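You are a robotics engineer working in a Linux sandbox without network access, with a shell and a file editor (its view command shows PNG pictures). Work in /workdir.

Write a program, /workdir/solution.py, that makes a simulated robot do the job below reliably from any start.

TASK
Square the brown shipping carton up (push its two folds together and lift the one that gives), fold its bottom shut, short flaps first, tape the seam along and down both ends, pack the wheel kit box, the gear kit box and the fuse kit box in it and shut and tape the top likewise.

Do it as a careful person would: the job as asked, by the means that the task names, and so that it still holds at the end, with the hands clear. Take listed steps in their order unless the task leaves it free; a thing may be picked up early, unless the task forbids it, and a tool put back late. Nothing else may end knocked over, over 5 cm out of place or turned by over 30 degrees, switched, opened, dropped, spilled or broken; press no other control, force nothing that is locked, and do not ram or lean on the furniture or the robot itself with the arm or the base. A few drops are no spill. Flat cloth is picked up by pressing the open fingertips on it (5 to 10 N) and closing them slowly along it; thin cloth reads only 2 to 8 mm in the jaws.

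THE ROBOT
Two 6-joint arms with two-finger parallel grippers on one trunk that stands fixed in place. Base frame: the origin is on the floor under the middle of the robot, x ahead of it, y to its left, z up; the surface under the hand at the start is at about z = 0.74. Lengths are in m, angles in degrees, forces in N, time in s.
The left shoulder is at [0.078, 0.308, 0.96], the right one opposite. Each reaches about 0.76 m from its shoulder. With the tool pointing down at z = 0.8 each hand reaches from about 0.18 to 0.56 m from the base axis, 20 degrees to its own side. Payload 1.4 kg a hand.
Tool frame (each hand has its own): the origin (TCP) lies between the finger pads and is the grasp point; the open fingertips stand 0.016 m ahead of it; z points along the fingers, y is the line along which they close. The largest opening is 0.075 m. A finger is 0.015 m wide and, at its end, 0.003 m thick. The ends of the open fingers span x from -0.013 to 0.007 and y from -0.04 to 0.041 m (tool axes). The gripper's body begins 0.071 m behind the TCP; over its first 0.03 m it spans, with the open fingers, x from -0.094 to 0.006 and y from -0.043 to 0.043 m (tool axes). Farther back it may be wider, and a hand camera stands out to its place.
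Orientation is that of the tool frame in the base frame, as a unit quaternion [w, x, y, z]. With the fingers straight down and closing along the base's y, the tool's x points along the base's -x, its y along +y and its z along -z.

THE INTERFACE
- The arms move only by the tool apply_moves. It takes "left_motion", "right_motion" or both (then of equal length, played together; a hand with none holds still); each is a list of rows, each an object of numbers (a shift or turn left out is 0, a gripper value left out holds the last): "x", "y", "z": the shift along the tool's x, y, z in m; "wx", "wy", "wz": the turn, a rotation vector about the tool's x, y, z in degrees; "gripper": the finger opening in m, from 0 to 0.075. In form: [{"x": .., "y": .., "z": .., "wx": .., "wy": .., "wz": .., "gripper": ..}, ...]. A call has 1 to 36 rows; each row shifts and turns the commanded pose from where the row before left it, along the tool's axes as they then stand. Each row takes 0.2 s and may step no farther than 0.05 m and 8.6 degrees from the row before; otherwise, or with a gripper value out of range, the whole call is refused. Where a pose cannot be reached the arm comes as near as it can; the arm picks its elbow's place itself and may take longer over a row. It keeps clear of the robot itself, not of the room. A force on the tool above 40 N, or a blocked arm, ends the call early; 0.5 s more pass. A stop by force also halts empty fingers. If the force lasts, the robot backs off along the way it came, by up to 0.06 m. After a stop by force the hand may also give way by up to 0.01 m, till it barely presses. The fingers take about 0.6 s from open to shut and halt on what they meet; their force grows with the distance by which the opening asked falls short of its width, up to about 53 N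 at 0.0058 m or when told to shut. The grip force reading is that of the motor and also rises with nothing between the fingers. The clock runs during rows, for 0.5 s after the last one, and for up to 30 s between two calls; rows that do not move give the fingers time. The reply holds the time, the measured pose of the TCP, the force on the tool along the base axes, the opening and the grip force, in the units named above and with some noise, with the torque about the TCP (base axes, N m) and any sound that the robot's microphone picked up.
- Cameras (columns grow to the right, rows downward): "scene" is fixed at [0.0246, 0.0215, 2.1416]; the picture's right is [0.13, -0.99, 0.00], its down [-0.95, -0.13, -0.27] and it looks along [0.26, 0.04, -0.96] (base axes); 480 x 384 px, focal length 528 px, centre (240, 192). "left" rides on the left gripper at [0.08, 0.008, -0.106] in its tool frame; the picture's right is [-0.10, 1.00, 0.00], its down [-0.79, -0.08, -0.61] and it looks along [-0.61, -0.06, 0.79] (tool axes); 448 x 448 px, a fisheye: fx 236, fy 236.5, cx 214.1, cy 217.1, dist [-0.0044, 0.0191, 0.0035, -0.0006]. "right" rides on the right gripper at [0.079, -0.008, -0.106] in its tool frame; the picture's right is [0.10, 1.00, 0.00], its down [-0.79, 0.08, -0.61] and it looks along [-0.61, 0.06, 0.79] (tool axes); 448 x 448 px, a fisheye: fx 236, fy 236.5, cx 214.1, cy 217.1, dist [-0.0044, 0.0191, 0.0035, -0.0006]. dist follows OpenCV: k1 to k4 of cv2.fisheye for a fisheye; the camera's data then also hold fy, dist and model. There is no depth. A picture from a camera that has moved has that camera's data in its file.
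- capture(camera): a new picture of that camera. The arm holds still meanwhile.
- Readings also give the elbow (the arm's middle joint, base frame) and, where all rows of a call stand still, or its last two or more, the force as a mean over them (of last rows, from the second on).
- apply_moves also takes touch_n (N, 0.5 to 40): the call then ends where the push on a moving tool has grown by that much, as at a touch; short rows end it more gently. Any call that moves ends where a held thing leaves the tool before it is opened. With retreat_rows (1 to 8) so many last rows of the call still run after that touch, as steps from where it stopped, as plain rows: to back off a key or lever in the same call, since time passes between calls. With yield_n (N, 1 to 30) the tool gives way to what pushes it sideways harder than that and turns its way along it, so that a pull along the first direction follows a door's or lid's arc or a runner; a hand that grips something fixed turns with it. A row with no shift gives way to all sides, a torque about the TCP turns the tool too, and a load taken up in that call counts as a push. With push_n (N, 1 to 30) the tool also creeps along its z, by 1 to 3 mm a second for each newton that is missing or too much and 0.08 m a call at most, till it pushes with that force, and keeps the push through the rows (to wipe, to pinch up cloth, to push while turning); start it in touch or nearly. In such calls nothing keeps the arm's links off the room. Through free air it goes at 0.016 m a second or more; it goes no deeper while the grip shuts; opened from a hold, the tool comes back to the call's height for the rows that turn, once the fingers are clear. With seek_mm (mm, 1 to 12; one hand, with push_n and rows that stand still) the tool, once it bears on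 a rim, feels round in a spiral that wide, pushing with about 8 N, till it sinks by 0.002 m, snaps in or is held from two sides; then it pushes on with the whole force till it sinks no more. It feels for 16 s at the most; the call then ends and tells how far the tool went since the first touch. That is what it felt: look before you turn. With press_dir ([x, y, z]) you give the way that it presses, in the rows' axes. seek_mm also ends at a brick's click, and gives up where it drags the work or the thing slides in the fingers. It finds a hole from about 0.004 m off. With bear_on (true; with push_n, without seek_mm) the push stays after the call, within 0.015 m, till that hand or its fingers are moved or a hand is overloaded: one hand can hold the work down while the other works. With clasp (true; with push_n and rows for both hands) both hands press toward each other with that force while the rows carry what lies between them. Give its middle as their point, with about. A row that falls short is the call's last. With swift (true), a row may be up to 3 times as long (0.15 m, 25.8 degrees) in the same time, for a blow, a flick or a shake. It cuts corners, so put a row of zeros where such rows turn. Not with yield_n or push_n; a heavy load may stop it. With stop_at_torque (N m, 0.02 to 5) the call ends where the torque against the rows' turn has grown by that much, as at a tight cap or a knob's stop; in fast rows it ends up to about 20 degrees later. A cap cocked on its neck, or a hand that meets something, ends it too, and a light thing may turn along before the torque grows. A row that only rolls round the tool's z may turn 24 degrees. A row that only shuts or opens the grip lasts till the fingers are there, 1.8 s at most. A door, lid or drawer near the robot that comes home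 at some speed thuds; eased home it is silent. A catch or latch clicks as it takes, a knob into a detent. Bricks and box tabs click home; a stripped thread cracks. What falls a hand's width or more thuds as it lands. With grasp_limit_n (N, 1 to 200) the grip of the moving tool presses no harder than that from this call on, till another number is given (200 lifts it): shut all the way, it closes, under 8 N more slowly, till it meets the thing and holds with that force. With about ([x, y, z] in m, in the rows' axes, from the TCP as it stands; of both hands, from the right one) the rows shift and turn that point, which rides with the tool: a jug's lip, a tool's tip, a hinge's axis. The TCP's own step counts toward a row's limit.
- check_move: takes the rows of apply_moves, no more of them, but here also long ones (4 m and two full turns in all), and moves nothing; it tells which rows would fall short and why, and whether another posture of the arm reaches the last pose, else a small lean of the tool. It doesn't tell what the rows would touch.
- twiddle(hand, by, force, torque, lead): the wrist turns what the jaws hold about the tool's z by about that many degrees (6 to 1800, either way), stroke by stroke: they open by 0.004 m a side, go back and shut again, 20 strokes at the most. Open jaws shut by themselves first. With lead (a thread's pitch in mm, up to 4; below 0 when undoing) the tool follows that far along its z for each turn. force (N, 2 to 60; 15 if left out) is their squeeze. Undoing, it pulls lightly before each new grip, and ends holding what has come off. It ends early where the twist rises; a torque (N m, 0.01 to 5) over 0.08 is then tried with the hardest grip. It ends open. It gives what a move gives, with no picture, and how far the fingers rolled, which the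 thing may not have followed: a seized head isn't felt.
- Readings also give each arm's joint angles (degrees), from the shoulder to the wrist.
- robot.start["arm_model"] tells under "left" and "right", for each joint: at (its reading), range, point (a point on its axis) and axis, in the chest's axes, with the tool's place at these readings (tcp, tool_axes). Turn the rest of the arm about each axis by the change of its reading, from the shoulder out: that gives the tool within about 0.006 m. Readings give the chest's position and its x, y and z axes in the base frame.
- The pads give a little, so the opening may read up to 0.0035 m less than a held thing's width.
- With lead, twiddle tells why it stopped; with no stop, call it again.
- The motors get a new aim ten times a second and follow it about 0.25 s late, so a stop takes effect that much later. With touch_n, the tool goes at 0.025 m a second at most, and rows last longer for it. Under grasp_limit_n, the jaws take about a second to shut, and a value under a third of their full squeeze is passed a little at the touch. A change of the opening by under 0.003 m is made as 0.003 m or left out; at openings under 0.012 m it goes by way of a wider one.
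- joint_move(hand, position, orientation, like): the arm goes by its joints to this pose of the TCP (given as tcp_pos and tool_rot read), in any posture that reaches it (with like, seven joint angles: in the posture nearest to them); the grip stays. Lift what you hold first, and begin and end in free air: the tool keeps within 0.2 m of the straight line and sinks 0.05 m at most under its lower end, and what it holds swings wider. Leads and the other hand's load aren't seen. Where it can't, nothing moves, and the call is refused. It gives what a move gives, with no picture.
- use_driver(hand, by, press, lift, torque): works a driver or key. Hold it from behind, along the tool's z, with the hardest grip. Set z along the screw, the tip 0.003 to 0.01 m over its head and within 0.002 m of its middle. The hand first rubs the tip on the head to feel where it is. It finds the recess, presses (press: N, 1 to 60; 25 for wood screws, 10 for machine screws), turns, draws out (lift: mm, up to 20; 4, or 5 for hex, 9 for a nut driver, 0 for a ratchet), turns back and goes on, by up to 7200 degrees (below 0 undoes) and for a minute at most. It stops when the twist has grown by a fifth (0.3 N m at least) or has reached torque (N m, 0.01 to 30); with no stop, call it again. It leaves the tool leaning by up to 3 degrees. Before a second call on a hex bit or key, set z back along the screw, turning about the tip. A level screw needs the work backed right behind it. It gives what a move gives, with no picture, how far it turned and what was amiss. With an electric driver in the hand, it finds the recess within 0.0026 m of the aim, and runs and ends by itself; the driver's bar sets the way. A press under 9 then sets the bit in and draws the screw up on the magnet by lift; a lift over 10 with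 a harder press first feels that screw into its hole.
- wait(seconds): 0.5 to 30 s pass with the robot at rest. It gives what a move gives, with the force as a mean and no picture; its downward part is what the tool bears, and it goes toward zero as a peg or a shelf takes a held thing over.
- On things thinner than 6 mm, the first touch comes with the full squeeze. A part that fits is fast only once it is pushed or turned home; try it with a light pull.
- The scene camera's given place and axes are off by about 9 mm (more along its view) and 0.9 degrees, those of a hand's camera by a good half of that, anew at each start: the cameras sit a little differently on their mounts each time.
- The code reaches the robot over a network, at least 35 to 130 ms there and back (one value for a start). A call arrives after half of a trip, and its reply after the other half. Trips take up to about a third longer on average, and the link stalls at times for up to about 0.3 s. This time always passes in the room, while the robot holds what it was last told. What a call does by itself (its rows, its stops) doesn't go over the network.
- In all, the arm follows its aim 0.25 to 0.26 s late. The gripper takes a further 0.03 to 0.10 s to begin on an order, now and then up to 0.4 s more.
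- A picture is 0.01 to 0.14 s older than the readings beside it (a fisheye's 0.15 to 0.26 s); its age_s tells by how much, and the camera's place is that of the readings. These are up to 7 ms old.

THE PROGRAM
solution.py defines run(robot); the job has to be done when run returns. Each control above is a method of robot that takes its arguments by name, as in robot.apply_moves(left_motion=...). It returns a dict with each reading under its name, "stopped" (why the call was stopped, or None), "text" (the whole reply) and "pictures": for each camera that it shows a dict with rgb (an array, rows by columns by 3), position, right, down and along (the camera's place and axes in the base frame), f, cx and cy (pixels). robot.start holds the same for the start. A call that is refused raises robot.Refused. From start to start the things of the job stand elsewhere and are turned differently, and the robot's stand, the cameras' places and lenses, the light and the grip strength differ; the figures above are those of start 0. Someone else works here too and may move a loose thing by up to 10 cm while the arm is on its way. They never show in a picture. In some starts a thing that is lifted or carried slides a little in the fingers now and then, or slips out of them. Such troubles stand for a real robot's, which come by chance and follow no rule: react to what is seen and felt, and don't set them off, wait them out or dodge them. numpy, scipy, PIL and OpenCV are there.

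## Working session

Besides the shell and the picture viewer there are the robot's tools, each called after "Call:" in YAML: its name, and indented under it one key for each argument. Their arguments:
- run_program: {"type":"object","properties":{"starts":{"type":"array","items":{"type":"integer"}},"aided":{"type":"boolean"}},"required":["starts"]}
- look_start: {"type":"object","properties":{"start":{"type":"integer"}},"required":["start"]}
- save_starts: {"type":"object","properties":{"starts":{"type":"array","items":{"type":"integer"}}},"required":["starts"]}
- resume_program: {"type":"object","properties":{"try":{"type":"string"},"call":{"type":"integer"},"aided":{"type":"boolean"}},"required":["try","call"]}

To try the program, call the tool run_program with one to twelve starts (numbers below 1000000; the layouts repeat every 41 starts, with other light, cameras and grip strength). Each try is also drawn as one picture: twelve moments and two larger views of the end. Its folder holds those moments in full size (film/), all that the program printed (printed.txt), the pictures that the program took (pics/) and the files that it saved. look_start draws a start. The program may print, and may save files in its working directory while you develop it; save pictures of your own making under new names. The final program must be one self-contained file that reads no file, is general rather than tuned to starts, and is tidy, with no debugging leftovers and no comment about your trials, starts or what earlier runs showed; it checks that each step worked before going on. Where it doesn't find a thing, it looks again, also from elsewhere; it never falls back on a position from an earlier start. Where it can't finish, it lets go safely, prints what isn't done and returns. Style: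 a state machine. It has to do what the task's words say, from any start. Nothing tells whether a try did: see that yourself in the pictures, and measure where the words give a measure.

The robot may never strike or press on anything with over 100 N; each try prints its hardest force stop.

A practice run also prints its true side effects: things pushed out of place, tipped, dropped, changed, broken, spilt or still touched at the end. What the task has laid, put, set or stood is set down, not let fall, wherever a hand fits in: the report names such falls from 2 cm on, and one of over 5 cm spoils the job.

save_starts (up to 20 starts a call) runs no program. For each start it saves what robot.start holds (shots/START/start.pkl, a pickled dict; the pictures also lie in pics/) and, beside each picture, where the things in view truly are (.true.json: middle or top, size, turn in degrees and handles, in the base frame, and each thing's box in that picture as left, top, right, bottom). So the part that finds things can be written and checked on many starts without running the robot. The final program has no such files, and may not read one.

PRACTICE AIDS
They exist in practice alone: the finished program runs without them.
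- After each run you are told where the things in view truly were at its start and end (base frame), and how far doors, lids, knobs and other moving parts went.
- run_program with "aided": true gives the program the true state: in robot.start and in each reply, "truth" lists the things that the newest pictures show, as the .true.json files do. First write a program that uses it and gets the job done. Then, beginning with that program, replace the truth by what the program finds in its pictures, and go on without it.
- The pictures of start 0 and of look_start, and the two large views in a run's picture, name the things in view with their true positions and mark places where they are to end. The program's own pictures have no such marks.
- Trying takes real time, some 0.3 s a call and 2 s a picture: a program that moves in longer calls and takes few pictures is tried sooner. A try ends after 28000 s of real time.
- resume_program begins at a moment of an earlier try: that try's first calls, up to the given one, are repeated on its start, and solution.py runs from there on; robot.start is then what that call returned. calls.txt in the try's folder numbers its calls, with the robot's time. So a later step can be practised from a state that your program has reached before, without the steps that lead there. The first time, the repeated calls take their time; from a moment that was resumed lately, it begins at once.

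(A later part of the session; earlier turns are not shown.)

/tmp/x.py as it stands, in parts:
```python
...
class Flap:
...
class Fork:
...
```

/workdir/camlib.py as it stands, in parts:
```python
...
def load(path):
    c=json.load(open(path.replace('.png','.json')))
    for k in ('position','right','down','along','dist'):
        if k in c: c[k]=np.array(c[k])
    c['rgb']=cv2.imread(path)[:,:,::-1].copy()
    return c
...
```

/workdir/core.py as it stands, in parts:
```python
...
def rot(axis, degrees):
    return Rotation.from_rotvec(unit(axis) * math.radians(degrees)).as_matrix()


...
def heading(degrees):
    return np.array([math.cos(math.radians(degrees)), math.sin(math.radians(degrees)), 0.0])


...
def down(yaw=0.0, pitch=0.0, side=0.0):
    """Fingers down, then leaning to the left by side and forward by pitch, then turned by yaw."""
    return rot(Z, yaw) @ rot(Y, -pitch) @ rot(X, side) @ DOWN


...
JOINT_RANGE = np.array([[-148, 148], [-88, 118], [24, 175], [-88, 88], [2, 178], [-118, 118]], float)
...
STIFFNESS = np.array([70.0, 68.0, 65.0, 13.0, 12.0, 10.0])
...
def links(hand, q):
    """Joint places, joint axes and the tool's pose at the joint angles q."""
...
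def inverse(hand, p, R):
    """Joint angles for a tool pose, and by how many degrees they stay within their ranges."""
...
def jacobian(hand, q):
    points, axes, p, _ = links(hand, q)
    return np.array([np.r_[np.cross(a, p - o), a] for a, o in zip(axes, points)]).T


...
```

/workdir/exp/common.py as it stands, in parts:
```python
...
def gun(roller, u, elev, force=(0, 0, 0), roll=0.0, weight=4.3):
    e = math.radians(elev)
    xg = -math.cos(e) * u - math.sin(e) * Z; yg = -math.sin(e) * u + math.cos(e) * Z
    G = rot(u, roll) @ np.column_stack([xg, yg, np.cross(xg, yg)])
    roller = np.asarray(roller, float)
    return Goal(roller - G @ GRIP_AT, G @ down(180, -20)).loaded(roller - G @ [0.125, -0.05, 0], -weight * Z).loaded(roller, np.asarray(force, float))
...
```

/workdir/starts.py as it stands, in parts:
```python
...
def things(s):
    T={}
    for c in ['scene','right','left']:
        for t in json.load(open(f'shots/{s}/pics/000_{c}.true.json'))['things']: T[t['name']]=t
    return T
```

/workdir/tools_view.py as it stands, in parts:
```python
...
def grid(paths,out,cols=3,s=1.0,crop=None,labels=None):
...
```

```bash
cd /workdir; cat geo.py; echo ------; cat exp/e15.py; echo ------; cat exp/e18.py; echo -----; cat lib1.py | head -80
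```

```text
from kin import *
def hand_pts(w):
    P=[]
    for s in (-1,1):
        P+=[(-0.003,s*(w/2+0.002),0.010,0.005),(0.003,s*(w/2+0.012),-0.03,0.004),(-0.03,s*(w/2+0.012),-0.03,0.004),(0.003,s*(w/2+0.026),-0.068,0.004),(-0.075,s*(w/2+0.026),-0.068,0.004)]
        P+=[(x,s*0.045,z,0.004) for x in (-0.09,0.002) for z in (-0.075,-0.098)]
    P+=[(-0.044,0,-0.125,0.032),(-0.044,0,-0.167,0.042),(0.08,0,-0.112,0.02),(0.03,0,-0.112,0.01)]
    return np.array(P)
def arm_pts(h,p,R,w=0.075):
    H=hand_pts(w); q,m=ik(h,p,R); J,_,_=fk_all(h,q)
    pts=np.c_[p+H[:,:3]@R.T,H[:,3]]
    A=[np.r_[J[2],0.042]]+[np.r_[J[1]+(J[2]-J[1])*t,0.035] for t in (0,0.33,0.66)]
    return np.vstack([pts,A]),q,m
def boxd(P,c,half,R=np.eye(3)):
    d=np.abs((P[:,:3]-c)@R)-half
    return np.linalg.norm(np.maximum(d,0),axis=1)+np.minimum(d.max(1),0)-P[:,3]
def room(W):
    x,y=W
    def B(x0,x1,y0,y1,z0,z1): return (np.array([x0+x1,y0+y1,z0+z1])/2,np.array([x1-x0,y1-y0,z1-z0])/2,np.eye(3))
    Rl=rot(Z,3.4)@rot(Y,20)
    return dict(table=B(x-0.2,x+0.5,y-0.875,y+0.1,0.6,0.74),kits=B(x-0.115,x+0.12,y-0.05,y+0.05,0.7,0.79),bench=B(x-0.2,x+0.5,y+0.14,y+0.8,0.6,0.885),
      leaflet=(np.array([x+0.178,y-0.157,0.74])+Rl@np.array([0.02,0,0.14]),np.array([0.02,0.21,0.142]),Rl),gun=B(x-0.15,x+0.24,y-0.82,y-0.61,0.7,0.80),slab=B(-0.3,0.16,-0.45,0.45,0.85,0.91))
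def clear(P,obs):
    d={k:boxd(P,*v).min() for k,v in obs.items()}; k=min(d,key=d.get); return d[k],k
WS=[(0.375,0.285),(0.375,0.235),(0.425,0.135),(0.425,0.285),(0.475,0.085),(0.475,0.185),(0.475,0.285),(0.525,0.085),(0.525,0.235),(0.575,0.135)]
------
def run(robot):
    g = Rig(robot)
    C = np.array([0.425, -0.16, 0.74]); w = 0.075
    L = C + 0.11 * Y; Rf = C - 0.26 * Y
    RL = down(0, 0, -35); RR = down(0, 0, -3); lo = (0, -w / 2, 0.016); hi = (0, w / 2, 0.016)
    g.go(left=tip_cmd('left', L + 0.055 * Y + 0.06 * Z, RL), right=tip_cmd('right', Rf - 0.015 * Y + 0.06 * Z, RR), lg=0, rg=0)
    g.go(left=tip_cmd('left', L + 0.045 * Y, RL, 6 * Z), right=tip_cmd('right', Rf - 0.015 * Y, RR, 6 * Z), step=0.01)
    L = L + 0.045 * Y; Rf = Rf + 0.045 * Y; H = Rf + 0.15 * Y
    g.go(left=tip_cmd('left', L, RL, 6 * Z + 4 * Y), right=tip_cmd('right', Rf - 0.005 * Y, RR, 3 * Z - 8 * Y), step=0.01)
    for F in (8, 12, 16, 20, 24, 28, 32):
        g.go(left=tip_cmd('left', L, RL, 5 * Z + F * Y), right=tip_cmd('right', Rf - 0.005 * Y + 0.02 * Z, RR, -F * Y - 2 * Z), step=0.008)
        r = g.cap('scene'); walls(r)
        if wall(r) > 4: break
    else: return
    def both(a):
        t = math.radians(a); f = np.interp(a, [8, 20, 40, 90], [F, 8, 4, 2])
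        e = -math.cos(t) * Y + math.sin(t) * Z; n = -math.sin(t) * Y - math.cos(t) * Z
        return tip_cmd('left', L, down(0, 0, -35 - max(a - 30, 0) / 4), 5 * Z + f * Y), tip_cmd('right', H + 0.15 * e - 0.005 * Y - np.interp(a, [8, 90], [0.003, 0.02]) * Z, down(0, 0, np.interp(a, [8, 45, 100], [-3, 5, 20])), -f * Y)
    def sweep(A):
        P = [both(a) for a in A]
        g.play({'left': [p[0] for p in P], 'right': [p[1] for p in P]})
        walls(g.cap('scene'))
    sweep(np.linspace(10, 45, 10)); sweep(np.linspace(50, 112, 13)); sweep(np.linspace(106, 40, 10))
    def fork(a):
        t = math.radians(a); corner = H + 0.15 * (-math.cos(t) * Y + math.sin(t) * Z) + 0.007 * Z
        lam = np.interp(a, [30, 90, 155], [50, 42, 15]); R = down(0, 0, lam); k = math.radians(lam); s = 0.05 * math.sin(max(t, 1.2) - k) / math.sin(max(t, 1.2))
        up = np.interp(a, [30, 80, 95], [0.012, 0.008, 0])
        return pt_cmd('right', corner + s * Y + up * Z, R, (0, 0.025, 0.016), np.interp(a, [70, 100], [0, 2]) * unit(-Y * np.interp(a, [90, 120], [1, 0]) + Z))
    g.go(right=(g.cmd['right'][0] - 0.05 * Y + 0.02 * Z, None))
    p, R = fork(45)
    g.go(right=(p - 0.05 * Y + 0.02 * Z, R), rg=0.05)
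    walls(g.cap('scene'))
    g.go(right=(p, R), step=0.015)
    A = np.linspace(50, 112, 14)
    g.play({'left': [both(a)[0] for a in A], 'right': [fork(a) for a in A]})
    walls(g.cap('scene')); g.cap('right')
    g.go(left=tip_cmd('left', L + 0.05 * Y + 0.06 * Z, down(0, 0, -55)))
    g.go(left=(L + 0.2 * Y + 0.22 * Z - 0.05 * X, down(0, 0, -20)))
    walls(g.cap('scene'))
    g.play({'right': [fork(a) for a in np.linspace(115, 153, 12)]})
    walls(g.cap('scene'))
    g.play({'right': [fork(a) for a in np.linspace(150, 85, 16)]})
    walls(g.cap('scene'))
    g.go(right=(g.cmd['right'][0] + 0.06 * Z - 0.06 * Y, None), step=0.012)
    robot.wait(seconds=2)
    walls(g.cap('scene'))
------
def run(robot):
    g = Rig(robot)
    c = np.array([0.437 - 0.025, -0.125, 0.818])
    def cl(c, turned, pitch, gap, F=0, load=0):
        b = 0.012 * rot(Y, turned) @ Z
        return dict(left=clasp('left', c - b - 0.005 * Z, 0, pitch, 38, gap, F, load), right=clasp('right', c + b, 0, pitch, 38, gap, F, load))
    g.go(**cl(c + 0.1 * Z, 0, 55, 0.05), lg=0, rg=0)
    g.go(**cl(c, 0, 55, 0.02))
    g.go(**cl(c, 0, 55, 0.0, 5), step=0.008)
    for dz, pitch, turned in ((0.04, 45, 10), (0.08, 25, 35), (0.105, 0, 75), (0.105, -15, 85)):
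        g.go(**cl(c + dz * Z, turned, pitch, 0.0, 5, 0.5), step=0.012, turn=4)
    r = g.cap('scene'); walls(r); cstate(r)
    g.go(**cl(c + 0.065 * Z, 90, -15, 0.0, 5, 0), step=0.008)
    g.go(**cl(c + 0.065 * Z, 90, -10, 0.03), step=0.008)
    r = g.cap('scene'); walls(r); cstate(r)
    Hh = {h: np.array(part(r, h + ' wall')['centre']) + 0.05 * Z for h in ('left', 'right')}
    def pose(h, a, r, off=0.0):
        s = 1 if h == 'left' else -1; t = math.radians(a); n = s * Y
        e = math.cos(t) * Z - math.sin(t) * n; m = math.cos(t) * n + math.sin(t) * Z
        return pt_cmd(h, Hh[h] - 0.022 * s * X + r * e + (0.006 + off) * m, rot(Y, -15) @ down(-90 * s, np.interp(a, [0, 90], [40, 28])), (-0.003, 0, 0.016), (1.5 if not off else 0) * m)
    g.go(left=(g.cmd['left'][0] + 0.08 * Z + 0.04 * Y, down(0, 15, -35)), right=(g.cmd['right'][0] + 0.08 * Z - 0.04 * Y, down(0, 15, 35)))
    g.go(left=pose('left', 0, 0.055, 0.04), right=pose('right', 0, 0.055, 0.04))
    def sweep(A, r):
        g.play({h: [pose(h, a, r) for a in A] for h in Hh})
        rep = g.cap('scene'); walls(rep); cstate(rep); return rep
    g.go(left=pose('left', 0, 0.055), right=pose('right', 0, 0.055), step=0.012)
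    if abs(wall(sweep(np.linspace(0, 45, 8), 0.055)) - 90) > 15: return
    sweep(np.linspace(50, 95, 8), 0.05)
    sweep(np.linspace(85, 10, 8), 0.05)
    sweep(np.linspace(20, 120, 14), 0.05)
    sweep(np.linspace(125, 150, 6), 0.045)
    sweep(np.linspace(140, 50, 10), 0.05)
    robot.wait(seconds=3)
    walls(g.cap('scene'))
-----
def find(rep, name):
    for t in rep.get('truth', []):
        if t['name'] == name: return t
def settle(g, h, p, R, n=2, tol=0.0015):
    for _ in range(n):
        q, S = g.pose(h)
        if np.linalg.norm(q - p) < tol and np.linalg.norm(rotvec(R @ S.T)) < 0.8: break
        g.go(**{h: (g.cmd[h][0] + 0.8 * (p - q), Rot.from_rotvec(0.8 * Rot.from_matrix(R @ S.T).as_rotvec()).as_matrix() @ g.cmd[h][1])})
def jgo(g, h, p, R, step=0.04, turn=7, grip=None):
    """joint-space interpolation"""
    q0, _ = ik(h, *g.cmd[h]); q1, m = ik(h, p, R)
    if m < 0: log('!! out of range', h, f1(q1), m)
    n = 1
    while True:
        path = [fk(h, q0 + (q1 - q0) * k / n) for k in range(1, n)] + [(np.asarray(p, float), R)]
        pp = [g.cmd[h]] + path
        if all(np.linalg.norm(a[0] - b[0]) <= step and np.linalg.norm(rotvec(a[1].T @ b[1])) <= turn for a, b in zip(pp, pp[1:])): break
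        n += 1
    return g.play({h: path}, {h: grip})
CAM = {'left': (np.array([0.08, 0.008, -0.106]), np.array([-0.61, -0.06, 0.79])), 'right': (np.array([0.079, -0.008, -0.106]), np.array([-0.61, 0.06, 0.79]))}
def aim(h, target, dist, R, uv=(0, -0.45)):
    """TCP place so that the camera sees target at distance dist, uv radians off its axis"""
    c, a = CAM[h]; dn = np.array([-0.79, 0.0, -0.61]); rt = np.cross(dn, a)
    d = unit(a + math.tan(uv[0]) * rt + math.tan(uv[1]) * dn)
    return np.asarray(target) - R @ (c + d * dist)
def gun_pose(roller, pull, elev, grip=(0.2125, -0.0335, 0.0), pitch=0, flip=False):
    u = rot(Z, pull) @ X; e = math.radians(elev)
    xg = -math.cos(e) * u - math.sin(e) * Z; yg = -math.sin(e) * u + math.cos(e) * Z
    G = np.column_stack([xg, yg, np.cross(xg, yg)])
    return np.asarray(roller, float) - G @ np.array(grip), G @ (down(180, -pitch) if flip else down(0, pitch))
def gun_path(g, h, keys, pull, gp, step=0.01, turn=4, **kw):
    """keys: list of (roller, elev); first is the present one"""
    path = []
    for (r0, e0), (r1, e1) in zip(keys, keys[1:]):
        n = max(1, math.ceil(np.linalg.norm(r1 - r0) / step), math.ceil(abs(e1 - e0) / turn))
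        path += [gun_pose(r0 + (r1 - r0) * k / n, pull, e0 + (e1 - e0) * k / n, *gp) for k in range(1, n + 1)]
    m = min(ik(h, *p)[1] for p in path)
    if m < 0: log('!! margin', m)
    return g.play({h: path}, **kw)
KP = np.array([70, 68, 65, 13, 12, 10.])
def ff(h, p, R, loads):
    """command pose which settles at (p, R) under loads [(point, force on the tool)]"""
    q, m = ik(h, p, R); w = np.zeros(6)
    if m < 0: raise ValueError('reach %s %s %s %.0f' % (h, f3(p), f1(q), m))
    for pt, f in loads: w += np.r_[f, np.cross(pt - p, f)]
    return fk(h, q - np.degrees(jac(h, q).T @ w / KP))
def gun_cmd(h, roller, pull, elev, gp, force, roll=0):
    p, R = gun_pose(roller, pull, elev, *gp)
    u = rot(Z, pull) @ X; S = rot(u, roll); p = roller + S @ (p - roller); R = S @ R
    com, _ = gun_pose(roller, pull, elev, (0.125, -0.05, 0))
    return ff(h, p, R, [(com, np.array([0, 0, -4.3])), (roller, np.asarray(force, float))])
def gun_keys(g, h, keys, pull, gp, step=0.01, turn=4, **kw):
    """keys: list of (roller, elev, force, roll); first is the present one"""
    path = []
    for a, b in zip(keys, keys[1:]):
        n = max(1, math.ceil(np.linalg.norm(b[0] - a[0]) / step), math.ceil(abs(b[1] - a[1]) / turn), math.ceil(np.linalg.norm(b[2] - a[2]) / 1.5))
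        for k in range(1, n + 1):
            r, e, f, ro = [x + (y - x) * k / n for x, y in zip(a, b)]
            path.append(gun_cmd(h, r, pull, e, gp, f, ro))
    m = min(ik(h, *p)[1] for p in path)
    if m < 0: log('!! margin', m)
    return g.play({h: path}, **kw)
def tip_cmd(h, tip, R, force=(0, 0, 0)):
    """command so that the closed fingertips rest at tip with this force ON the tool"""
    p = np.asarray(tip, float) - 0.016 * R[:, 2]
    return ff(h, p, R, [(np.asarray(tip, float), np.asarray(force, float))])
def walls(rep):
    c = find(rep, 'brown shipping carton'); out = []
    if c: out.append('C %s y%s t%s' % (c['centre'], c['yaw'], c['tilt']))
    for t in rep.get('truth', []):
        if 'carton' in t['name'] and 'now' in t:
            w = t['name'].split()[3:]
            out.append('%s%s=%.1f' % (w[0][0].upper() if w[0] != 'back' else 'B', w[1][0], t['now']))
    log('      ', ' '.join(sorted(out)))
def pt_cmd(h, pt, R, local, force=(0, 0, 0)):
    """command so that the tool point `local` rests at pt with this force ON the tool"""
    pt = np.asarray(pt, float)
    return ff(h, pt - R @ np.asarray(local, float), R, [(pt, np.asarray(force, float))])
def wall(rep):
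    for t in rep.get('truth', []):
```

```bash
cd /workdir; for i in 22 24 27 28; do echo "--- e$i"; cat exp/e$i.py; done; cat camlib.py tools_view.py starts.py
```

```text
--- e22
def run(robot):
    g = Rig(robot)
    r = g.cap('scene'); walls(r)
    def ends(r):
        c, u = boxframe(r); return Flap('left', c + 0.111 * u + 0.047 * Z, u), Flap('right', c - 0.111 * u + 0.047 * Z, -u)
    L, R = ends(r)
    g.go(left=(g.cmd['left'][0] + 0.08 * Z + 0.04 * Y, down(0, 15, -35)), right=(g.cmd['right'][0] + 0.08 * Z - 0.04 * Y, down(0, 15, 35)))
    g.go(left=L(-0.04, 0.03), right=R(-0.04, 0.062), lg=0.055, rg=0.055)
    L, R = ends(crease(g, R, L))
    L, R = ends(crease(g, L, R))
    both = lambda *a: dict(left=L(*a), right=R(*a))
    chain(g, [both(0.01, 0.075)], step=0.02)
    chain(g, [both(0.045, 0.045, 1, 1), both(0.058, 0.0, 0, 4), both(0.045, -0.04, -1, 4)], step=0.01)
    walls(g.cap('scene'))
    chain(g, [both(0.03, -0.06, -2, 4)], step=0.01)
    walls(g.cap('scene'))
    chain(g, [both(0.018, -0.065, -3, 4)], step=0.01)
    walls(g.cap('scene'))
    chain(g, [both(0.045, -0.04), both(0.058, 0), both(0.045, 0.05), both(0.0, 0.1)], step=0.015)
    r = g.cap('scene'); walls(r); cstate(r)
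--- e24
def run(robot):
    g = Rig(robot)
    r = g.cap('scene'); walls(r)
    def ends(r, a=35, b=35):
        c, u = boxframe(r); return Flap('left', c + 0.111 * u + 0.047 * Z, u, a), Flap('right', c - 0.111 * u + 0.047 * Z, -u, b)
    L, R = ends(r)
    both = lambda *a: dict(left=L(*a), right=R(*a))
    def fl():
        r = g.cap('scene'); log('   t%.1f' % g.last['time'], [part(r, h + ' bottom flap')['now'] for h in ('left', 'right')]); return r
    chain(g, [both(0.01, 0.075)], step=0.02, show=False)
    for hold in (0, 0, 0, 10, 30):
        chain(g, [both(0.045, 0.045, 1, 1), both(0.058, 0.0, 0, 4), both(0.052, -0.018, -1, 4)], step=0.015, show=False)
        fl()
        if hold: g.last = robot.wait(seconds=hold); fl()
        chain(g, [both(0.058, 0), both(0.05, 0.055)], step=0.015, show=False)
        fl()
    g.last = robot.wait(seconds=10); r = fl()
    for a, b in ((8, 38), (38, 8)):
        L, R = ends(r)
        chain(g, [both(0.058, 0.0, 0, 4), both(0.045, -0.035, -1, 4)], step=0.015, show=False)
        L, R = ends(r, a, b)
        chain(g, [both(0.035, -0.04, -3, 3)], step=0.015); fl()
        chain(g, [both(0.02, -0.04, -5, 2)], step=0.015); fl()
        chain(g, [both(0.01, -0.04, -7, 2)], step=0.015); fl()
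        L, R = ends(r)
        chain(g, [both(0.045, -0.035), both(0.058, 0), both(0.05, 0.055)], step=0.015, show=False)
        r = fl()
    chain(g, [both(0.0, 0.1)], step=0.02)
    walls(g.cap('scene'))
--- e27
def run(robot):
    g, _ = rig(robot)
    r = walls(cap(g))
    def sides(r):
        c, u = boxframe(r); v = np.cross(u, Z)
        return Fork(c, u, 0.045), Flap('right', c - 0.077 * v + 0.051 * Z + 0.04 * u, -v, 45)
    L, R = sides(r)
    g.move(dict(left=L(-0.013, 0.11, w=0.03), right=R(-0.03, 0.09)), grip=dict(left=0.03))
    g.move(dict(left=L(-0.013, 0.025, w=0.03), right=R(-0.03, 0.058)), step=0.02)
    z0 = 0.058; k = 1.5
    K = [(0, z0, 1.5, 0), (0.02, z0, 4, 0), (0.04, z0 - 0.003, 6, 0), (0.045, 0.042, 4, 2), (0.05, 0.026, 2.5, 3), (0.05, 0.004, 0, 5)]
    g.move(*[dict(right=R(d, z, k * F, k * Fz), left=L(0, 0.025, k * F, w=0.03, roll=5)) for d, z, F, Fz in K], step=0.01)
    g.wait(4)
    walls(cap(g))
    g.move(dict(right=R(0.04, 0.04), left=L(-0.005, 0.04, w=0.03)), dict(right=R(-0.02, 0.05), left=L(-0.01, 0.058, w=0.03, roll=15)), step=0.02)
    r = walls(cap(g))
    save(g, 'front')
    L, R = sides(r)
    g.move(dict(left=L(-0.012, z0, roll=15), right=R(-0.015, -0.01)), grip=dict(left=0.06), step=0.02)
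    K = [(0, z0, 1.5, 0), (0.02, z0, 4, 0), (0.04, z0 - 0.003, 6, 0), (0.047, 0.042, 4, 2)]
    g.move(*[dict(left=L(d, z, k * F, k * Fz, roll=15), right=R(0, -0.01, k * F)) for d, z, F, Fz in K], step=0.01)
    walls(cap(g))
    g.move(dict(left=L(0.047, 0.026, 3, 5, roll=5, Fn=2), right=R(0, -0.01, 3)), dict(left=L(0.047, 0.004, 0, 8, Fn=8), right=R(-0.005, -0.01)), step=0.01)
    walls(cap(g))
    g.move(dict(right=R(-0.06, 0.05)))
    r = walls(cap(g)); cap(g, 'left'); cap(g, 'right')
    save(g, 'held', boxframe(r))
--- e28
def run(robot):
    g, _ = rig(robot)
    r = walls(cap(g))
    def sides(r):
        c, u = boxframe(r); v = np.cross(u, Z)
        return Fork(c, u, 0.045), Flap('right', c - 0.077 * v + 0.051 * Z + 0.04 * u, -v, 45)
    L, R = sides(r); z0 = 0.055; k = 1.5
    g.move(dict(left=L(-0.012, 0.1, w=0.03, roll=15)))
    g.move(dict(left=L(-0.03, 0.1, roll=35, w=0), right=R(-0.015, -0.005)), dict(left=L(-0.03, z0, roll=35, w=0), right=R(-0.015, -0.005)), grip=dict(left=0.0), step=0.02)
    K = [(0, z0, 1.5, 0), (0.02, z0, 4, 0.5), (0.045, z0 - 0.003, 6, 1), (0.052, 0.042, 4, 2), (0.055, 0.026, 2.5, 3), (0.055, 0.004, 0, 5)]
    for i in (0, 3):
        g.move(*[dict(left=L(d - 0.006, z, k * F, k * Fz, roll=35, w=0), right=R(0, -0.005, k * F)) for d, z, F, Fz in K[i:i + 3]], step=0.01)
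        walls(cap(g))
    g.wait(4)
    g.move(dict(left=L(0.04, 0.05, roll=30, w=0), right=R(-0.02, 0)), dict(left=L(0.04, 0.085, w=0), right=R(-0.06, 0.05)))
    r = walls(cap(g)); L, R = sides(r)
    g.move(dict(left=L(0.042, 0.075, w=0.07)), grip=dict(left=0.07), rest=2)
    cap(g, 'left')
    g.move(dict(left=L(0.042, 0.03, w=0.07)), dict(left=L(0.042, 0.004, 0, 8, w=0.07, Fn=8)), step=0.01)
    r = walls(cap(g)); cap(g, 'left'); cap(g, 'right')
    g.wait(0.5)
    save(g, 'held', boxframe(r))
import numpy as np, json, cv2
from scipy.spatial.transform import Rotation as Rot
def load(path):
    c=json.load(open(path.replace('.png','.json')))
    for k in ('position','right','down','along','dist'):
        if k in c: c[k]=np.array(c[k])
    c['rgb']=cv2.imread(path)[:,:,::-1].copy()
    return c
def axes(c): return np.column_stack([c['right'],c['down'],c['along']])
def project(c,P,R=None,t=None):
    R=axes(c) if R is None else R; t=c['position'] if t is None else t
    q=(np.asarray(P,float)-t)@R
    if c.get('model')=='fisheye':
        r=np.hypot(q[...,0],q[...,1]); th=np.arctan2(r,q[...,2]); k=c['dist']
        d=th*(1+k[0]*th**2+k[1]*th**4+k[2]*th**6+k[3]*th**8)/np.maximum(r,1e-9)
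        return np.stack([c['cx']+c['f']*q[...,0]*d,c['cy']+c['fy']*q[...,1]*d],-1)
    return np.stack([c['cx']+c['f']*q[...,0]/q[...,2],c['cy']+c['f']*q[...,1]/q[...,2]],-1)
def ray(c,uv,R=None):
    R=axes(c) if R is None else R
    uv=np.asarray(uv,float); x=(uv[...,0]-c['cx'])/c['f']; y=(uv[...,1]-c['cy'])/c.get('fy',c['f'])
    if c.get('model')=='fisheye':
        d=np.hypot(x,y); th=d.copy(); k=c['dist']
        for _ in range(12): th=d/(1+k[0]*th**2+k[1]*th**4+k[2]*th**6+k[3]*th**8)
        s=np.sin(th)/np.maximum(d,1e-9); v=np.stack([x*s,y*s,np.cos(th)],-1)
    else:
        v=np.stack([x,y,np.ones_like(x)],-1); v/=np.linalg.norm(v,axis=-1,keepdims=True)
    return v@R.T
def onplane(c,uv,z,R=None,t=None):
    t=c['position'] if t is None else t
    v=ray(c,uv,R); return t+v*((z-t[2])/v[...,2])[...,None]
def topview(c,z,x0,x1,y0,y1,res=0.001,R=None,t=None,gridstep=0.05,label=True):
    xs=np.arange(x1,x0,-res); ys=np.arange(y1,y0,-res)
    P=np.stack(list(np.meshgrid(xs,ys,indexing='ij'))+[np.full((len(xs),len(ys)),z)],-1)
    uv=project(c,P,R,t).astype(np.float32)
    im=cv2.remap(c['rgb'][:,:,::-1],uv[...,0],uv[...,1],cv2.INTER_CUBIC)
    if gridstep:
        for x in np.arange(np.ceil(x0/gridstep)*gridstep,x1,gridstep):
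            for y in np.arange(np.ceil(y0/gridstep)*gridstep,y1,gridstep):
                cv2.drawMarker(im,(int(round((y1-y)/res)),int(round((x1-x)/res))),(255,0,0),cv2.MARKER_CROSS,5,1)
            cv2.putText(im,'%.2f'%x,(0,int((x1-x)/res)+4),0,0.35,(0,255,255),1)
        for y in np.arange(np.ceil(y0/gridstep)*gridstep,y1,gridstep):
            cv2.putText(im,'%.2f'%y,(int((y1-y)/res)-14,10),0,0.35,(0,255,255),1)
    return im
import sys, cv2, numpy as np
def up(path, out, s=3, crop=None):
    im=cv2.imread(path)
    if crop: im=im[crop[1]:crop[3],crop[0]:crop[2]]
    cv2.imwrite(out, cv2.resize(im,None,fx=s,fy=s,interpolation=cv2.INTER_CUBIC))
def grid(paths,out,cols=3,s=1.0,crop=None,labels=None):
    ims=[]
    for i,p in enumerate(paths):
        im=cv2.imread(p) if isinstance(p,str) else p
        if crop: im=im[crop[1]:crop[3],crop[0]:crop[2]]
        im=cv2.resize(im,None,fx=s,fy=s,interpolation=cv2.INTER_CUBIC if s>1 else cv2.INTER_AREA)
        l=labels[i] if labels else (p[-22:] if isinstance(p,str) else str(i))
        cv2.putText(im,str(l),(3,14),0,0.45,(0,0,0),3);cv2.putText(im,str(l),(3,14),0,0.45,(0,255,255),1)
        ims.append(im)
    h=max(i.shape[0] for i in ims); w=max(i.shape[1] for i in ims)
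    rows=(len(ims)+cols-1)//cols
    G=np.zeros((rows*h,cols*w,3),np.uint8)
    for i,im in enumerate(ims):
        r,c=divmod(i,cols); G[r*h:r*h+im.shape[0],c*w:c*w+im.shape[1]]=im
    cv2.imwrite(out,G)
import json
def things(s):
    T={}
    for c in ['scene','right','left']:
        for t in json.load(open(f'shots/{s}/pics/000_{c}.true.json'))['things']: T[t['name']]=t
    return T
```

```bash
cd /workdir; python3 -c "
from tools_view import *
grid(['shots/%d/pics/000_scene.png'%s for s in range(0,40,2)],'v/a.png',5,0.7,None,[str(s) for s in range(0,40,2)])"; python3 -c "
import json
for t in json.load(open('shots/32/pics/000_scene.true.json'))['things']: print(t)
"
```

```text
{'name': 'brown shipping carton', 'centre': [0.425, -0.16, 0.742], 'size': [0.22, 0.101, 0.004], 'yaw': -90.0, 'tilt': 0, 'foot_top_z': [0.74, 0.743]}
{'name': 'wheel kit box', 'centre': [0.425, 0.185, 0.765], 'size': [0.09, 0.055, 0.034], 'yaw': -90.0, 'tilt': 0, 'foot_top_z': [0.748, 0.782], 'box': [188, 163, 225, 189]}
{'name': 'brown shipping carton inside', 'top': [0.38, -0.16, 0.818], 'size': [0.208, 0.138], 'yaw': -90.0}
{'name': 'gear kit box', 'centre': [0.517, 0.185, 0.768], 'size': [0.095, 0.052, 0.04], 'yaw': -90.0, 'tilt': 0, 'foot_top_z': [0.748, 0.788], 'box': [191, 130, 229, 156]}
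{'name': 'fuse kit box', 'centre': [0.337, 0.185, 0.762], 'size': [0.075, 0.045, 0.028], 'yaw': -90.0, 'tilt': 0, 'foot_top_z': [0.748, 0.776], 'box': [187, 198, 219, 220]}
{'name': 'oak board', 'centre': [0.35, 0.44, 0.865], 'size': [0.2, 0.13, 0.03], 'yaw': -90.0, 'tilt': 0, 'foot_top_z': [0.85, 0.88], 'box': [46, 154, 141, 217]}
{'name': 'battery lead', 'centre': [0.444, 0.623, 0.854], 'size': [0.134, 0.013, 0.008], 'yaw': -90.0, 'tilt': 0, 'foot_top_z': [0.85, 0.858]}
{'name': 'brown shipping carton back wall', 'centre': [0.425, -0.31, 0.751], 'moves': 'turns', 'axis': [-1.0, 0.0, 0.0], 'pivot': [0.425, -0.42, 0.749], 'now': 178.0, 'shut_open': [90.0, 0.0], 'box': [350, 172, 435, 218]}
{'name': 'battery lead', 'centre': [0.48, 0.623, 0.854], 'size': [0.134, 0.013, 0.008], 'yaw': -90.0, 'tilt': 0, 'foot_top_z': [0.85, 0.858]}
{'name': 'brown shipping carton back bottom flap', 'centre': [0.336, -0.31, 0.751], 'handles': [[0.306, -0.346, 0.751]], 'moves': 'turns', 'axis': [0.0, -1.0, 0.0], 'pivot': [0.374, -0.31, 0.751], 'now': 0.0, 'shut_open': [90.0, 0.0], 'box': [351, 210, 434, 246]}
{'name': 'sanding block', 'centre': [0.51, 0.4, 0.865], 'size': [0.11, 0.062, 0.03], 'yaw': -90.0, 'tilt': 0, 'foot_top_z': [0.85, 0.88], 'box': [96, 109, 146, 140]}
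{'name': 'brown shipping carton back top flap', 'centre': [0.514, -0.31, 0.751], 'handles': [[0.544, -0.31, 0.751]], 'moves': 'turns', 'axis': [0.0, 1.0, 0.0], 'pivot': [0.476, -0.31, 0.751], 'now': 0.0, 'shut_open': [90.0, 0.0], 'box': [352, 146, 432, 180]}
{'name': 'brown shipping carton front bottom flap', 'centre': [0.336, -0.16, 0.742], 'handles': [[0.306, -0.124, 0.742]], 'moves': 'turns', 'axis': [0.0, 1.0, 0.0], 'pivot': [0.374, -0.16, 0.742], 'now': 0.0, 'shut_open': [90.0, 0.0], 'box': [293, 210, 375, 241]}
{'name': 'brown shipping carton left wall', 'centre': [0.425, -0.125, 0.748], 'moves': 'turns', 'axis': [-1.0, 0.0, 0.0], 'pivot': [0.425, -0.2, 0.749], 'now': 2.0, 'shut_open': [90.0, 0.0], 'box': [293, 169, 351, 208]}
{'name': 'brown shipping carton left bottom flap', 'centre': [0.34, -0.125, 0.748], 'handles': [[0.31, -0.149, 0.749]], 'moves': 'turns', 'axis': [0.0, -1.0, 0.03], 'pivot': [0.378, -0.125, 0.748], 'now': 0.0, 'shut_open': [90.0, 0.0], 'box': [293, 203, 349, 236]}
{'name': 'brown shipping carton front top flap', 'centre': [0.514, -0.16, 0.742], 'handles': [[0.544, -0.16, 0.742]], 'moves': 'turns', 'axis': [0.0, -1.0, 0.0], 'pivot': [0.476, -0.16, 0.742], 'now': 0.0, 'shut_open': [90.0, 0.0], 'box': [297, 142, 353, 173]}
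```

View /workdir/v/a.png

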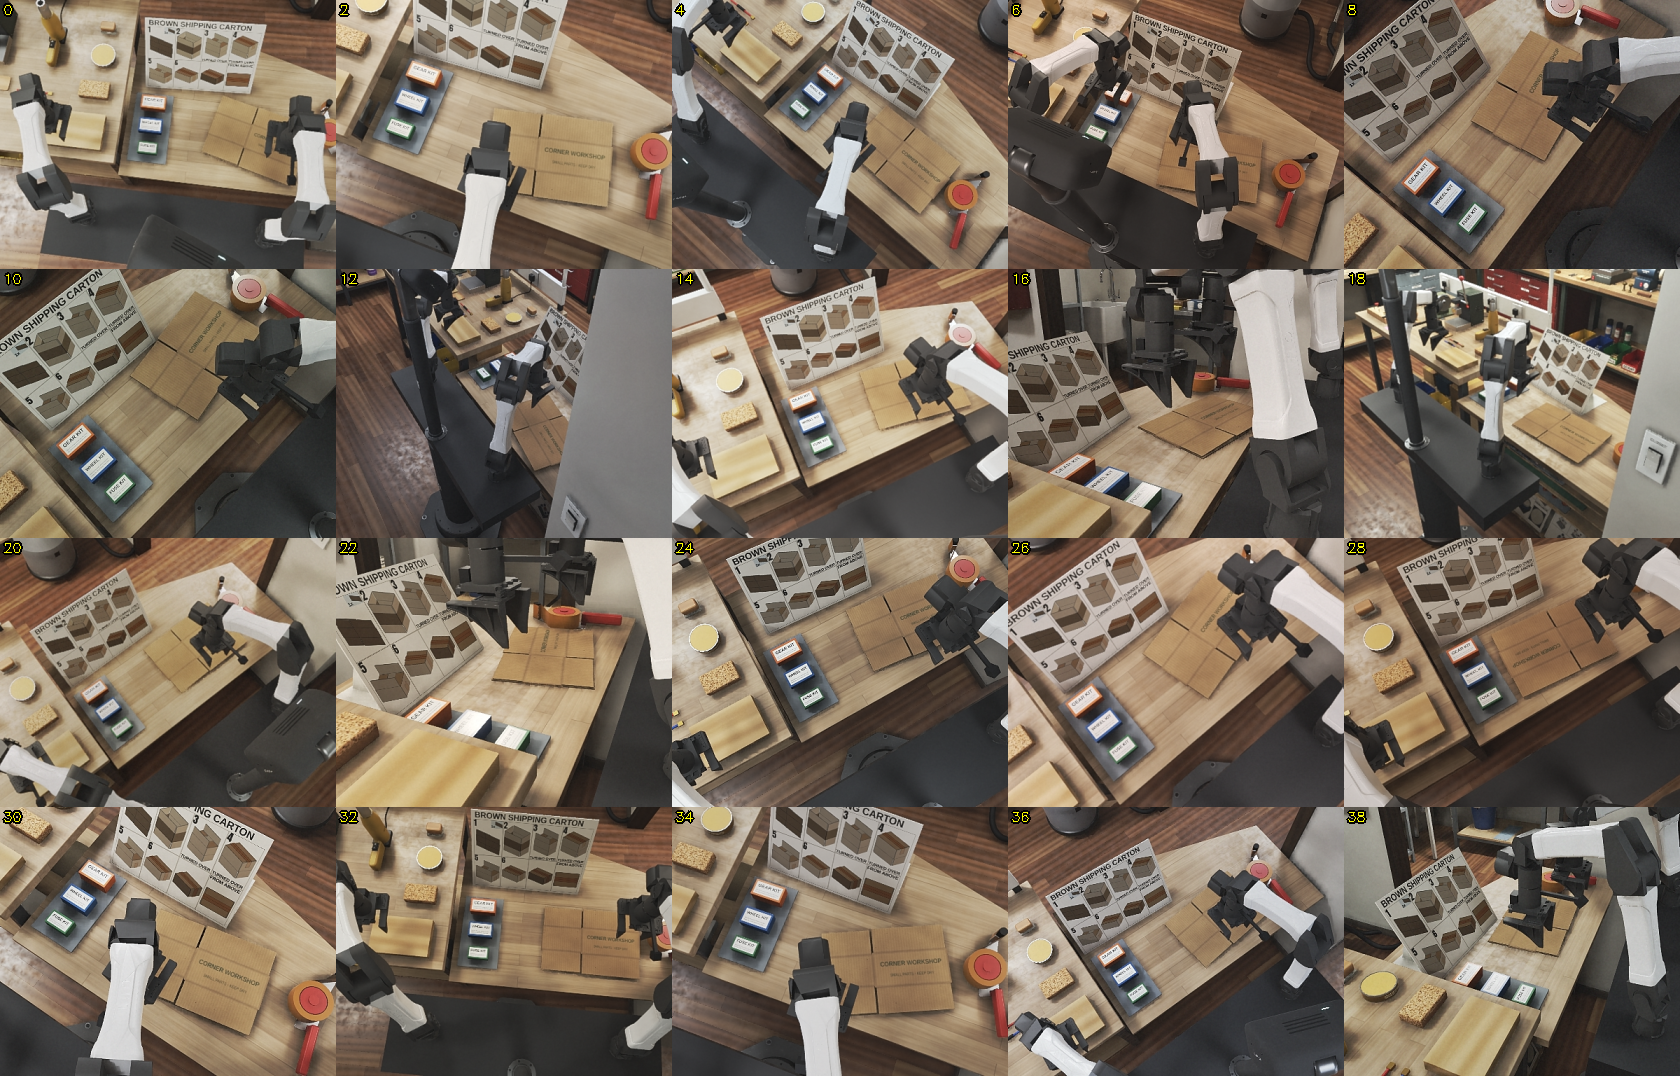

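```bash
cd /workdir
cat > geo2.py <<'E'
from core import *
exec(open('exp/common.py').read())
def hand_pts(w):
    P=[]
    for s in (-1,1):
        P+=[(-0.003,s*(w/2+0.002),0.010,0.005),(0.003,s*(w/2+0.012),-0.03,0.004),(-0.03,s*(w/2+0.012),-0.03,0.004),(0.003,s*(w/2+0.026),-0.068,0.004),(-0.075,s*(w/2+0.026),-0.068,0.004)]
        P+=[(x,s*0.045,z,0.004) for x in (-0.09,0.002) for z in (-0.075,-0.098)]
    P+=[(-0.044,0,-0.125,0.032),(-0.044,0,-0.167,0.042),(0.08,0,-0.112,0.02),(0.03,0,-0.112,0.01)]
    return np.array(P)
def arm_pts(h,G,w=0.02):
    H=hand_pts(w); q,m=inverse(h,G.p,G.R); J=links(h,q)[0]
    pts=np.c_[G.p+H[:,:3]@G.R.T,H[:,3]]
    A=[np.r_[J[3],0.042]]+[np.r_[J[2]+(J[3]-J[2])*t,0.035] for t in (0,0.33,0.66)]+[np.r_[J[1]+(J[2]-J[1])*t,0.04] for t in (0,0.33,0.66)]
    return np.vstack([pts,A]),q,m
def boxd(P,c,half,R=np.eye(3)):
    d=np.abs((P[:,:3]-c)@R)-half
    return np.linalg.norm(np.maximum(d,0),axis=1)+np.minimum(d.max(1),0)-P[:,3]
def room(W,kits=True):
    x,y=W
    def B(x0,x1,y0,y1,z0,z1): return (np.array([x0+x1,y0+y1,z0+z1])/2,np.array([x1-x0,y1-y0,z1-z0])/2,np.eye(3))
    Rl=rot(Z,3.4)@rot(Y,20)
    r=dict(table=B(x-0.2,x+0.5,y-0.875,y+0.1,0.6,0.74),kits=B(x-0.115,x+0.12,y-0.05,y+0.05,0.7,0.79),bench=B(x-0.2,x+0.5,y+0.14,y+0.8,0.6,0.885),
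      leaflet=(np.array([x+0.178,y-0.157,0.74])+Rl@np.array([0.02,0,0.14]),np.array([0.02,0.21,0.142]),Rl),slab=B(-0.3,0.16,-0.45,0.45,0.85,0.91),mast=B(-0.05,0.05,-0.05,0.05,0.9,1.6))
    if not kits: del r['kits']
    return r
def clear(P,obs):
    d={k:boxd(P[:-3] if k=='slab' else P,*v).min() for k,v in obs.items()}; k=min(d,key=d.get); return d[k],k
def apart(A,B): return (np.linalg.norm(A[:,None,:3]-B[None,:,:3],axis=2)-A[:,None,3]-B[None,:,3]).min()
def gun_pts(G):
    Rg=G.R@down(180,-20).T; o=G.p+Rg@np.array([0.05,0.017,0])
    P=np.array([(-0.14,-0.017,0,0.02),(-0.08,-0.017,0,0.02),(0.1415,-0.0505,0.025,0.0125),(0.1415,-0.0505,-0.025,0.0125)]+[(0.036+0.05*math.cos(a),0.009+0.05*math.sin(a),z,0.005) for a in np.arange(0,6.2,0.7) for z in (-0.022,0.022)])
    return np.c_[o+P[:,:3]@Rg.T,P[:,3]]
WS=[(0.375,0.285),(0.375,0.235),(0.425,0.135),(0.425,0.285),(0.475,0.085),(0.475,0.185),(0.475,0.285),(0.525,0.085),(0.525,0.235),(0.575,0.135)]
E
python3 -c "
from starts import *
import collections
C=collections.Counter(tuple(things(s)['wheel kit box']['centre'][:2]) for s in range(41)); print(sorted(C.items()))
"
cat > /tmp/a.py <<'E'
import sys; sys.path.insert(0,'/workdir')
from geo2 import *
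W=(0.425,0.185)
for zc in (0.866,0.793):
  for cx,cy in ((0.42,-0.1),(0.46,-0.1),(0.46,-0.2)):
    for a in (90,105,120,136):
        c=np.array([cx,cy,zc]); u=heading(a); out=[]
        for s,z,E in ((-0.123,0.005,100),(-0.092,0.065,95),(-0.04,0.065,75),(0.1,0.065,35),(0.123,-0.005,30)):
            G=gun(c+s*u+z*Z,u,E); P,q,m=arm_pts('right',G); d,k=clear(np.vstack([gun_pts(G),P]),room((cx,W[1]),zc>0.8))
            out.append('m%3.0f %3.0f%s'%(m,d*1000,k[0]))
        print(zc,cx,cy,a,' | '.join(out),np.round(q))
E
python3 /tmp/a.py
```

```text
[((0.375, 0.235), 1), ((0.375, 0.285), 2), ((0.425, 0.135), 1), ((0.425, 0.185), 4), ((0.425, 0.235), 4), ((0.425, 0.285), 2), ((0.475, 0.085), 3), ((0.475, 0.135), 5), ((0.475, 0.185), 6), ((0.475, 0.235), 2), ((0.475, 0.285), 2), ((0.525, 0.085), 1), ((0.525, 0.135), 2), ((0.525, 0.185), 2), ((0.525, 0.235), 3), ((0.575, 0.135), 1)]
0.866 0.42 -0.1 90 m 39 117t | m 55 177t | m 43 156m | m-39  77m | m-52  69m [ 69.  75.  14.  69. 169.   6.]
0.866 0.42 -0.1 105 m 49 117t | m 61 177t | m 63 172m | m 17  51m | m 13  40m [ 76.  49.  66.  15. 165. -23.]
0.866 0.42 -0.1 120 m 49 117t | m 58 167l | m 62 177t | m 25  25m | m 20  13m [ 82.  30. 102. -16. 158. -37.]
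0.866 0.42 -0.1 136 m 37  92l | m 43 123l | m 64 177t | m 35  -6m | m 29 -28m [ 89.  13. 130. -33. 149. -45.]
0.866 0.46 -0.1 90 m 45 117t | m 61 177t | m 48 170m | m-39  87m | m-49  79s [ 65.  76.  14.  53. 168.  -9.]
0.866 0.46 -0.1 105 m 57 117t | m 67 177t | m 67 177t | m 20  73m | m 17  55m [ 71.  51.  64.   6. 161. -31.]
0.866 0.46 -0.1 120 m 50 117t | m 58 167l | m 68 177t | m 30  51m | m 25  31m [ 77.  32. 101. -21. 153. -42.]
0.866 0.46 -0.1 136 m 37  92l | m 43 123l | m 67 177t | m 42  26m | m 35   4m [ 82.  14. 130. -37. 143. -48.]
0.866 0.46 -0.2 90 m 49 117t | m 61 177t | m 63 177t | m 17 108m | m 14  97m [ 60.  49.  66.  14. 164. -23.]
0.866 0.46 -0.2 105 m 49 117t | m 58 177t | m 62 177t | m 25  90m | m 20  71m [ 67.  30. 102. -16. 158. -37.]
0.866 0.46 -0.2 120 m 37 117t | m 44 177t | m 64 177t | m 34  62m | m 28  48m [ 74.  14. 128. -32. 150. -44.]
0.866 0.46 -0.2 136 m 28 117t | m 32 166l | m 50 177t | m 34  47m | m 23  14m [ 79.  -6. 152. -40. 140. -50.]
0.793 0.42 -0.1 90 m 25  44t | m 39 104t | m 43 104t | m-13  74m | m-38  35t [ 69.  83.  14.  62. 169.   6.]
0.793 0.42 -0.1 105 m 36  44t | m 45 104t | m 48 104t | m 17  52m | m 13  18s [ 76.  55.  73.   2. 165. -23.]
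0.793 0.42 -0.1 120 m 49  44t | m 55 104t | m 46 104t | m 25  27m | m 20   6s [ 82.  40. 106. -29. 158. -37.]
0.793 0.42 -0.1 136 m 37  44t | m 43  99l | m 48 104t | m 35  -6m | m 29 -28m [ 89.  26. 134. -51. 149. -45.]
0.793 0.46 -0.1 90 m 32  44t | m 44 104t | m 48 104t | m-14  85m | m-36  35t [ 65.  84.  14.  46. 168.  -9.]
0.793 0.46 -0.1 105 m 44  44t | m 52 104t | m 54 104t | m 20  70m | m 17  35t [ 71.  57.  70.  -6. 161. -31.]
0.793 0.46 -0.1 120 m 50  44t | m 58 104t | m 53 104t | m 30  52m | m 25   9s [ 77.  41. 105. -34. 153. -42.]
0.793 0.46 -0.1 136 m 37  44t | m 43  99l | m 55 104t | m 42  26m | m 33   1s [ 82.  27. 134. -55. 143. -48.]
0.793 0.46 -0.2 90 m 36  44t | m 45 104t | m 48 104t | m 17 105t | m 14  35t [ 60.  55.  72.   2. 164. -23.]
0.793 0.46 -0.2 105 m 49  44t | m 55 104t | m 46 104t | m 25  86m | m 20  35t [ 67.  40. 106. -29. 158. -37.]
0.793 0.46 -0.2 120 m 37  44t | m 44 104t | m 48 104t | m 34  62m | m 28   9s [ 74.  27. 132. -50. 150. -44.]
0.793 0.46 -0.2 136 m 28  44t | m 32 104t | m 50 104t | m 21  47m | m 17   1s [ 79.  15. 158. -67. 140. -50.]
```

```bash
cd /workdir; cat > /tmp/a.py <<'E'
import sys; sys.path.insert(0,'/workdir')
from geo2 import *
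def mg(h,G):
    q=inverse(h,G.p,G.R)[0]; q=q-np.degrees(jacobian(h,q).T@G.wrench/STIFFNESS)
    return min(inverse(h,G.p,G.R)[1],(q-JOINT_RANGE[:,0]).min(),(JOINT_RANGE[:,1]-q).min())
print('cx cy u | tape | fork0 roll35 (pitch42, 55) | front poke | shortL shortR(35) shortR(8)')
for cx in (0.38,0.42,0.46,0.51):
  for cy in (-0.1,-0.15,-0.2):
    for a in (90,105,120,135):
        u=heading(a); v=np.cross(u,Z); res=[]
        for zc in (0.866,0.793):
            c=np.array([cx,cy,zc]); out=[]
            out.append(min(mg('right',gun(c+s*u+z*Z,u,E)) for s,z,E in ((-0.123,0.005,100),(-0.092,0.065,95),(-0.04,0.065,75),(0.1,0.065,35),(0.123,-0.005,30),(0.14,0.065,30))))
            for p in (42,55):
                L=Fork(c,u,0.045,p); out.append(mg('left',L(-0.013,0.1,w=0.03))); out.append(mg('left',L(-0.03,0.06,w=0,roll=35)))
            R=Flap('right', c - 0.077 * v + 0.051 * Z + 0.04 * u, -v, 45); out.append(min(mg('right',R(-0.04,0.0)),mg('right',R(0.05,0.0))))
            out.append(mg('left',Flap('left',c+0.111*u+0.047*Z,u)(0.06,0.0)))
            out.append(mg('right',Flap('right',c-0.111*u+0.047*Z,-u)(-0.04,0.06)))
            res.append(out)
        o=np.min(res,0)
        if o[0]>5 and max(o[1],o[3])>0: print(cx,cy,a,np.round(o).astype(int))
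E
python3 /tmp/a.py
```

```text
cx cy u | tape | fork0 roll35 (pitch42, 55) | front poke | shortL shortR(35) shortR(8)
0.38 -0.1 120 [ 13  45  34  63  38   9  63 -13]
0.38 -0.1 135 [ 19  50  48  55  51   8  63 -35]
0.38 -0.15 105 [  7  24 -41  53  22   9  59  -8]
0.38 -0.15 120 [ 13  43  32  67  42   5  60 -21]
0.38 -0.15 135 [ 18  47  52  64  57   6  59 -38]
0.38 -0.2 105 [  8 -10 -59  41   5   4  52 -17]
0.38 -0.2 120 [ 13  28  17  57  47   3  53 -28]
0.38 -0.2 135 [ 16  39  56  64  62   7  52 -41]
0.42 -0.1 105 [ 10  18 -64  49 -10  20  59   3]
0.42 -0.1 120 [ 17  41  13  66  37  14  61 -15]
0.42 -0.1 135 [ 25  48  47  62  49  13  61 -44]
0.42 -0.15 105 [ 11 -10 -76  39 -14  13  56  -6]
0.42 -0.15 120 [ 18  30  -5  58  41  10  57 -25]
0.42 -0.15 135 [ 25  43  51  67  54  11  57 -50]
0.42 -0.2 105 [ 13 -28 -93  24 -30   8  42 -14]
0.42 -0.2 120 [ 19   4 -16  46  39   7  43 -36]
0.42 -0.2 135 [ 18  25  42  56  59  12  43 -60]
0.46 -0.1 105 [  13  -12 -101   33  -43   26   56    3]
0.46 -0.1 120 [ 22  26 -23  55  36  21  58 -26]
0.46 -0.1 135 [ 31  43  41  67  48  21  58 -80]
0.46 -0.15 105 [  15  -32 -112   18  -51   19   47   -5]
0.46 -0.15 120 [ 23   4 -35  46  29  16  49 -30]
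0.46 -0.15 135 [ 26  29  34  58  52  18  49 -86]
0.46 -0.2 120 [ 25 -21 -50  32  13  14  31 -44]
0.46 -0.2 135 [ 19   1  21  46  54  18  31 -95]
0.51 -0.1 120 [ 28 -11 -69  37 -10  30  48 -66]
0.51 -0.1 135 [  30   20    7   53   46   30   49 -126]
0.51 -0.15 120 [ 30 -31 -79  23 -15  25  32 -75]
0.51 -0.15 135 [  23  -10  -10   43   44   28   33 -132]
0.51 -0.2 135 [  16  -29  -21   28   34   28    2 -141]
```

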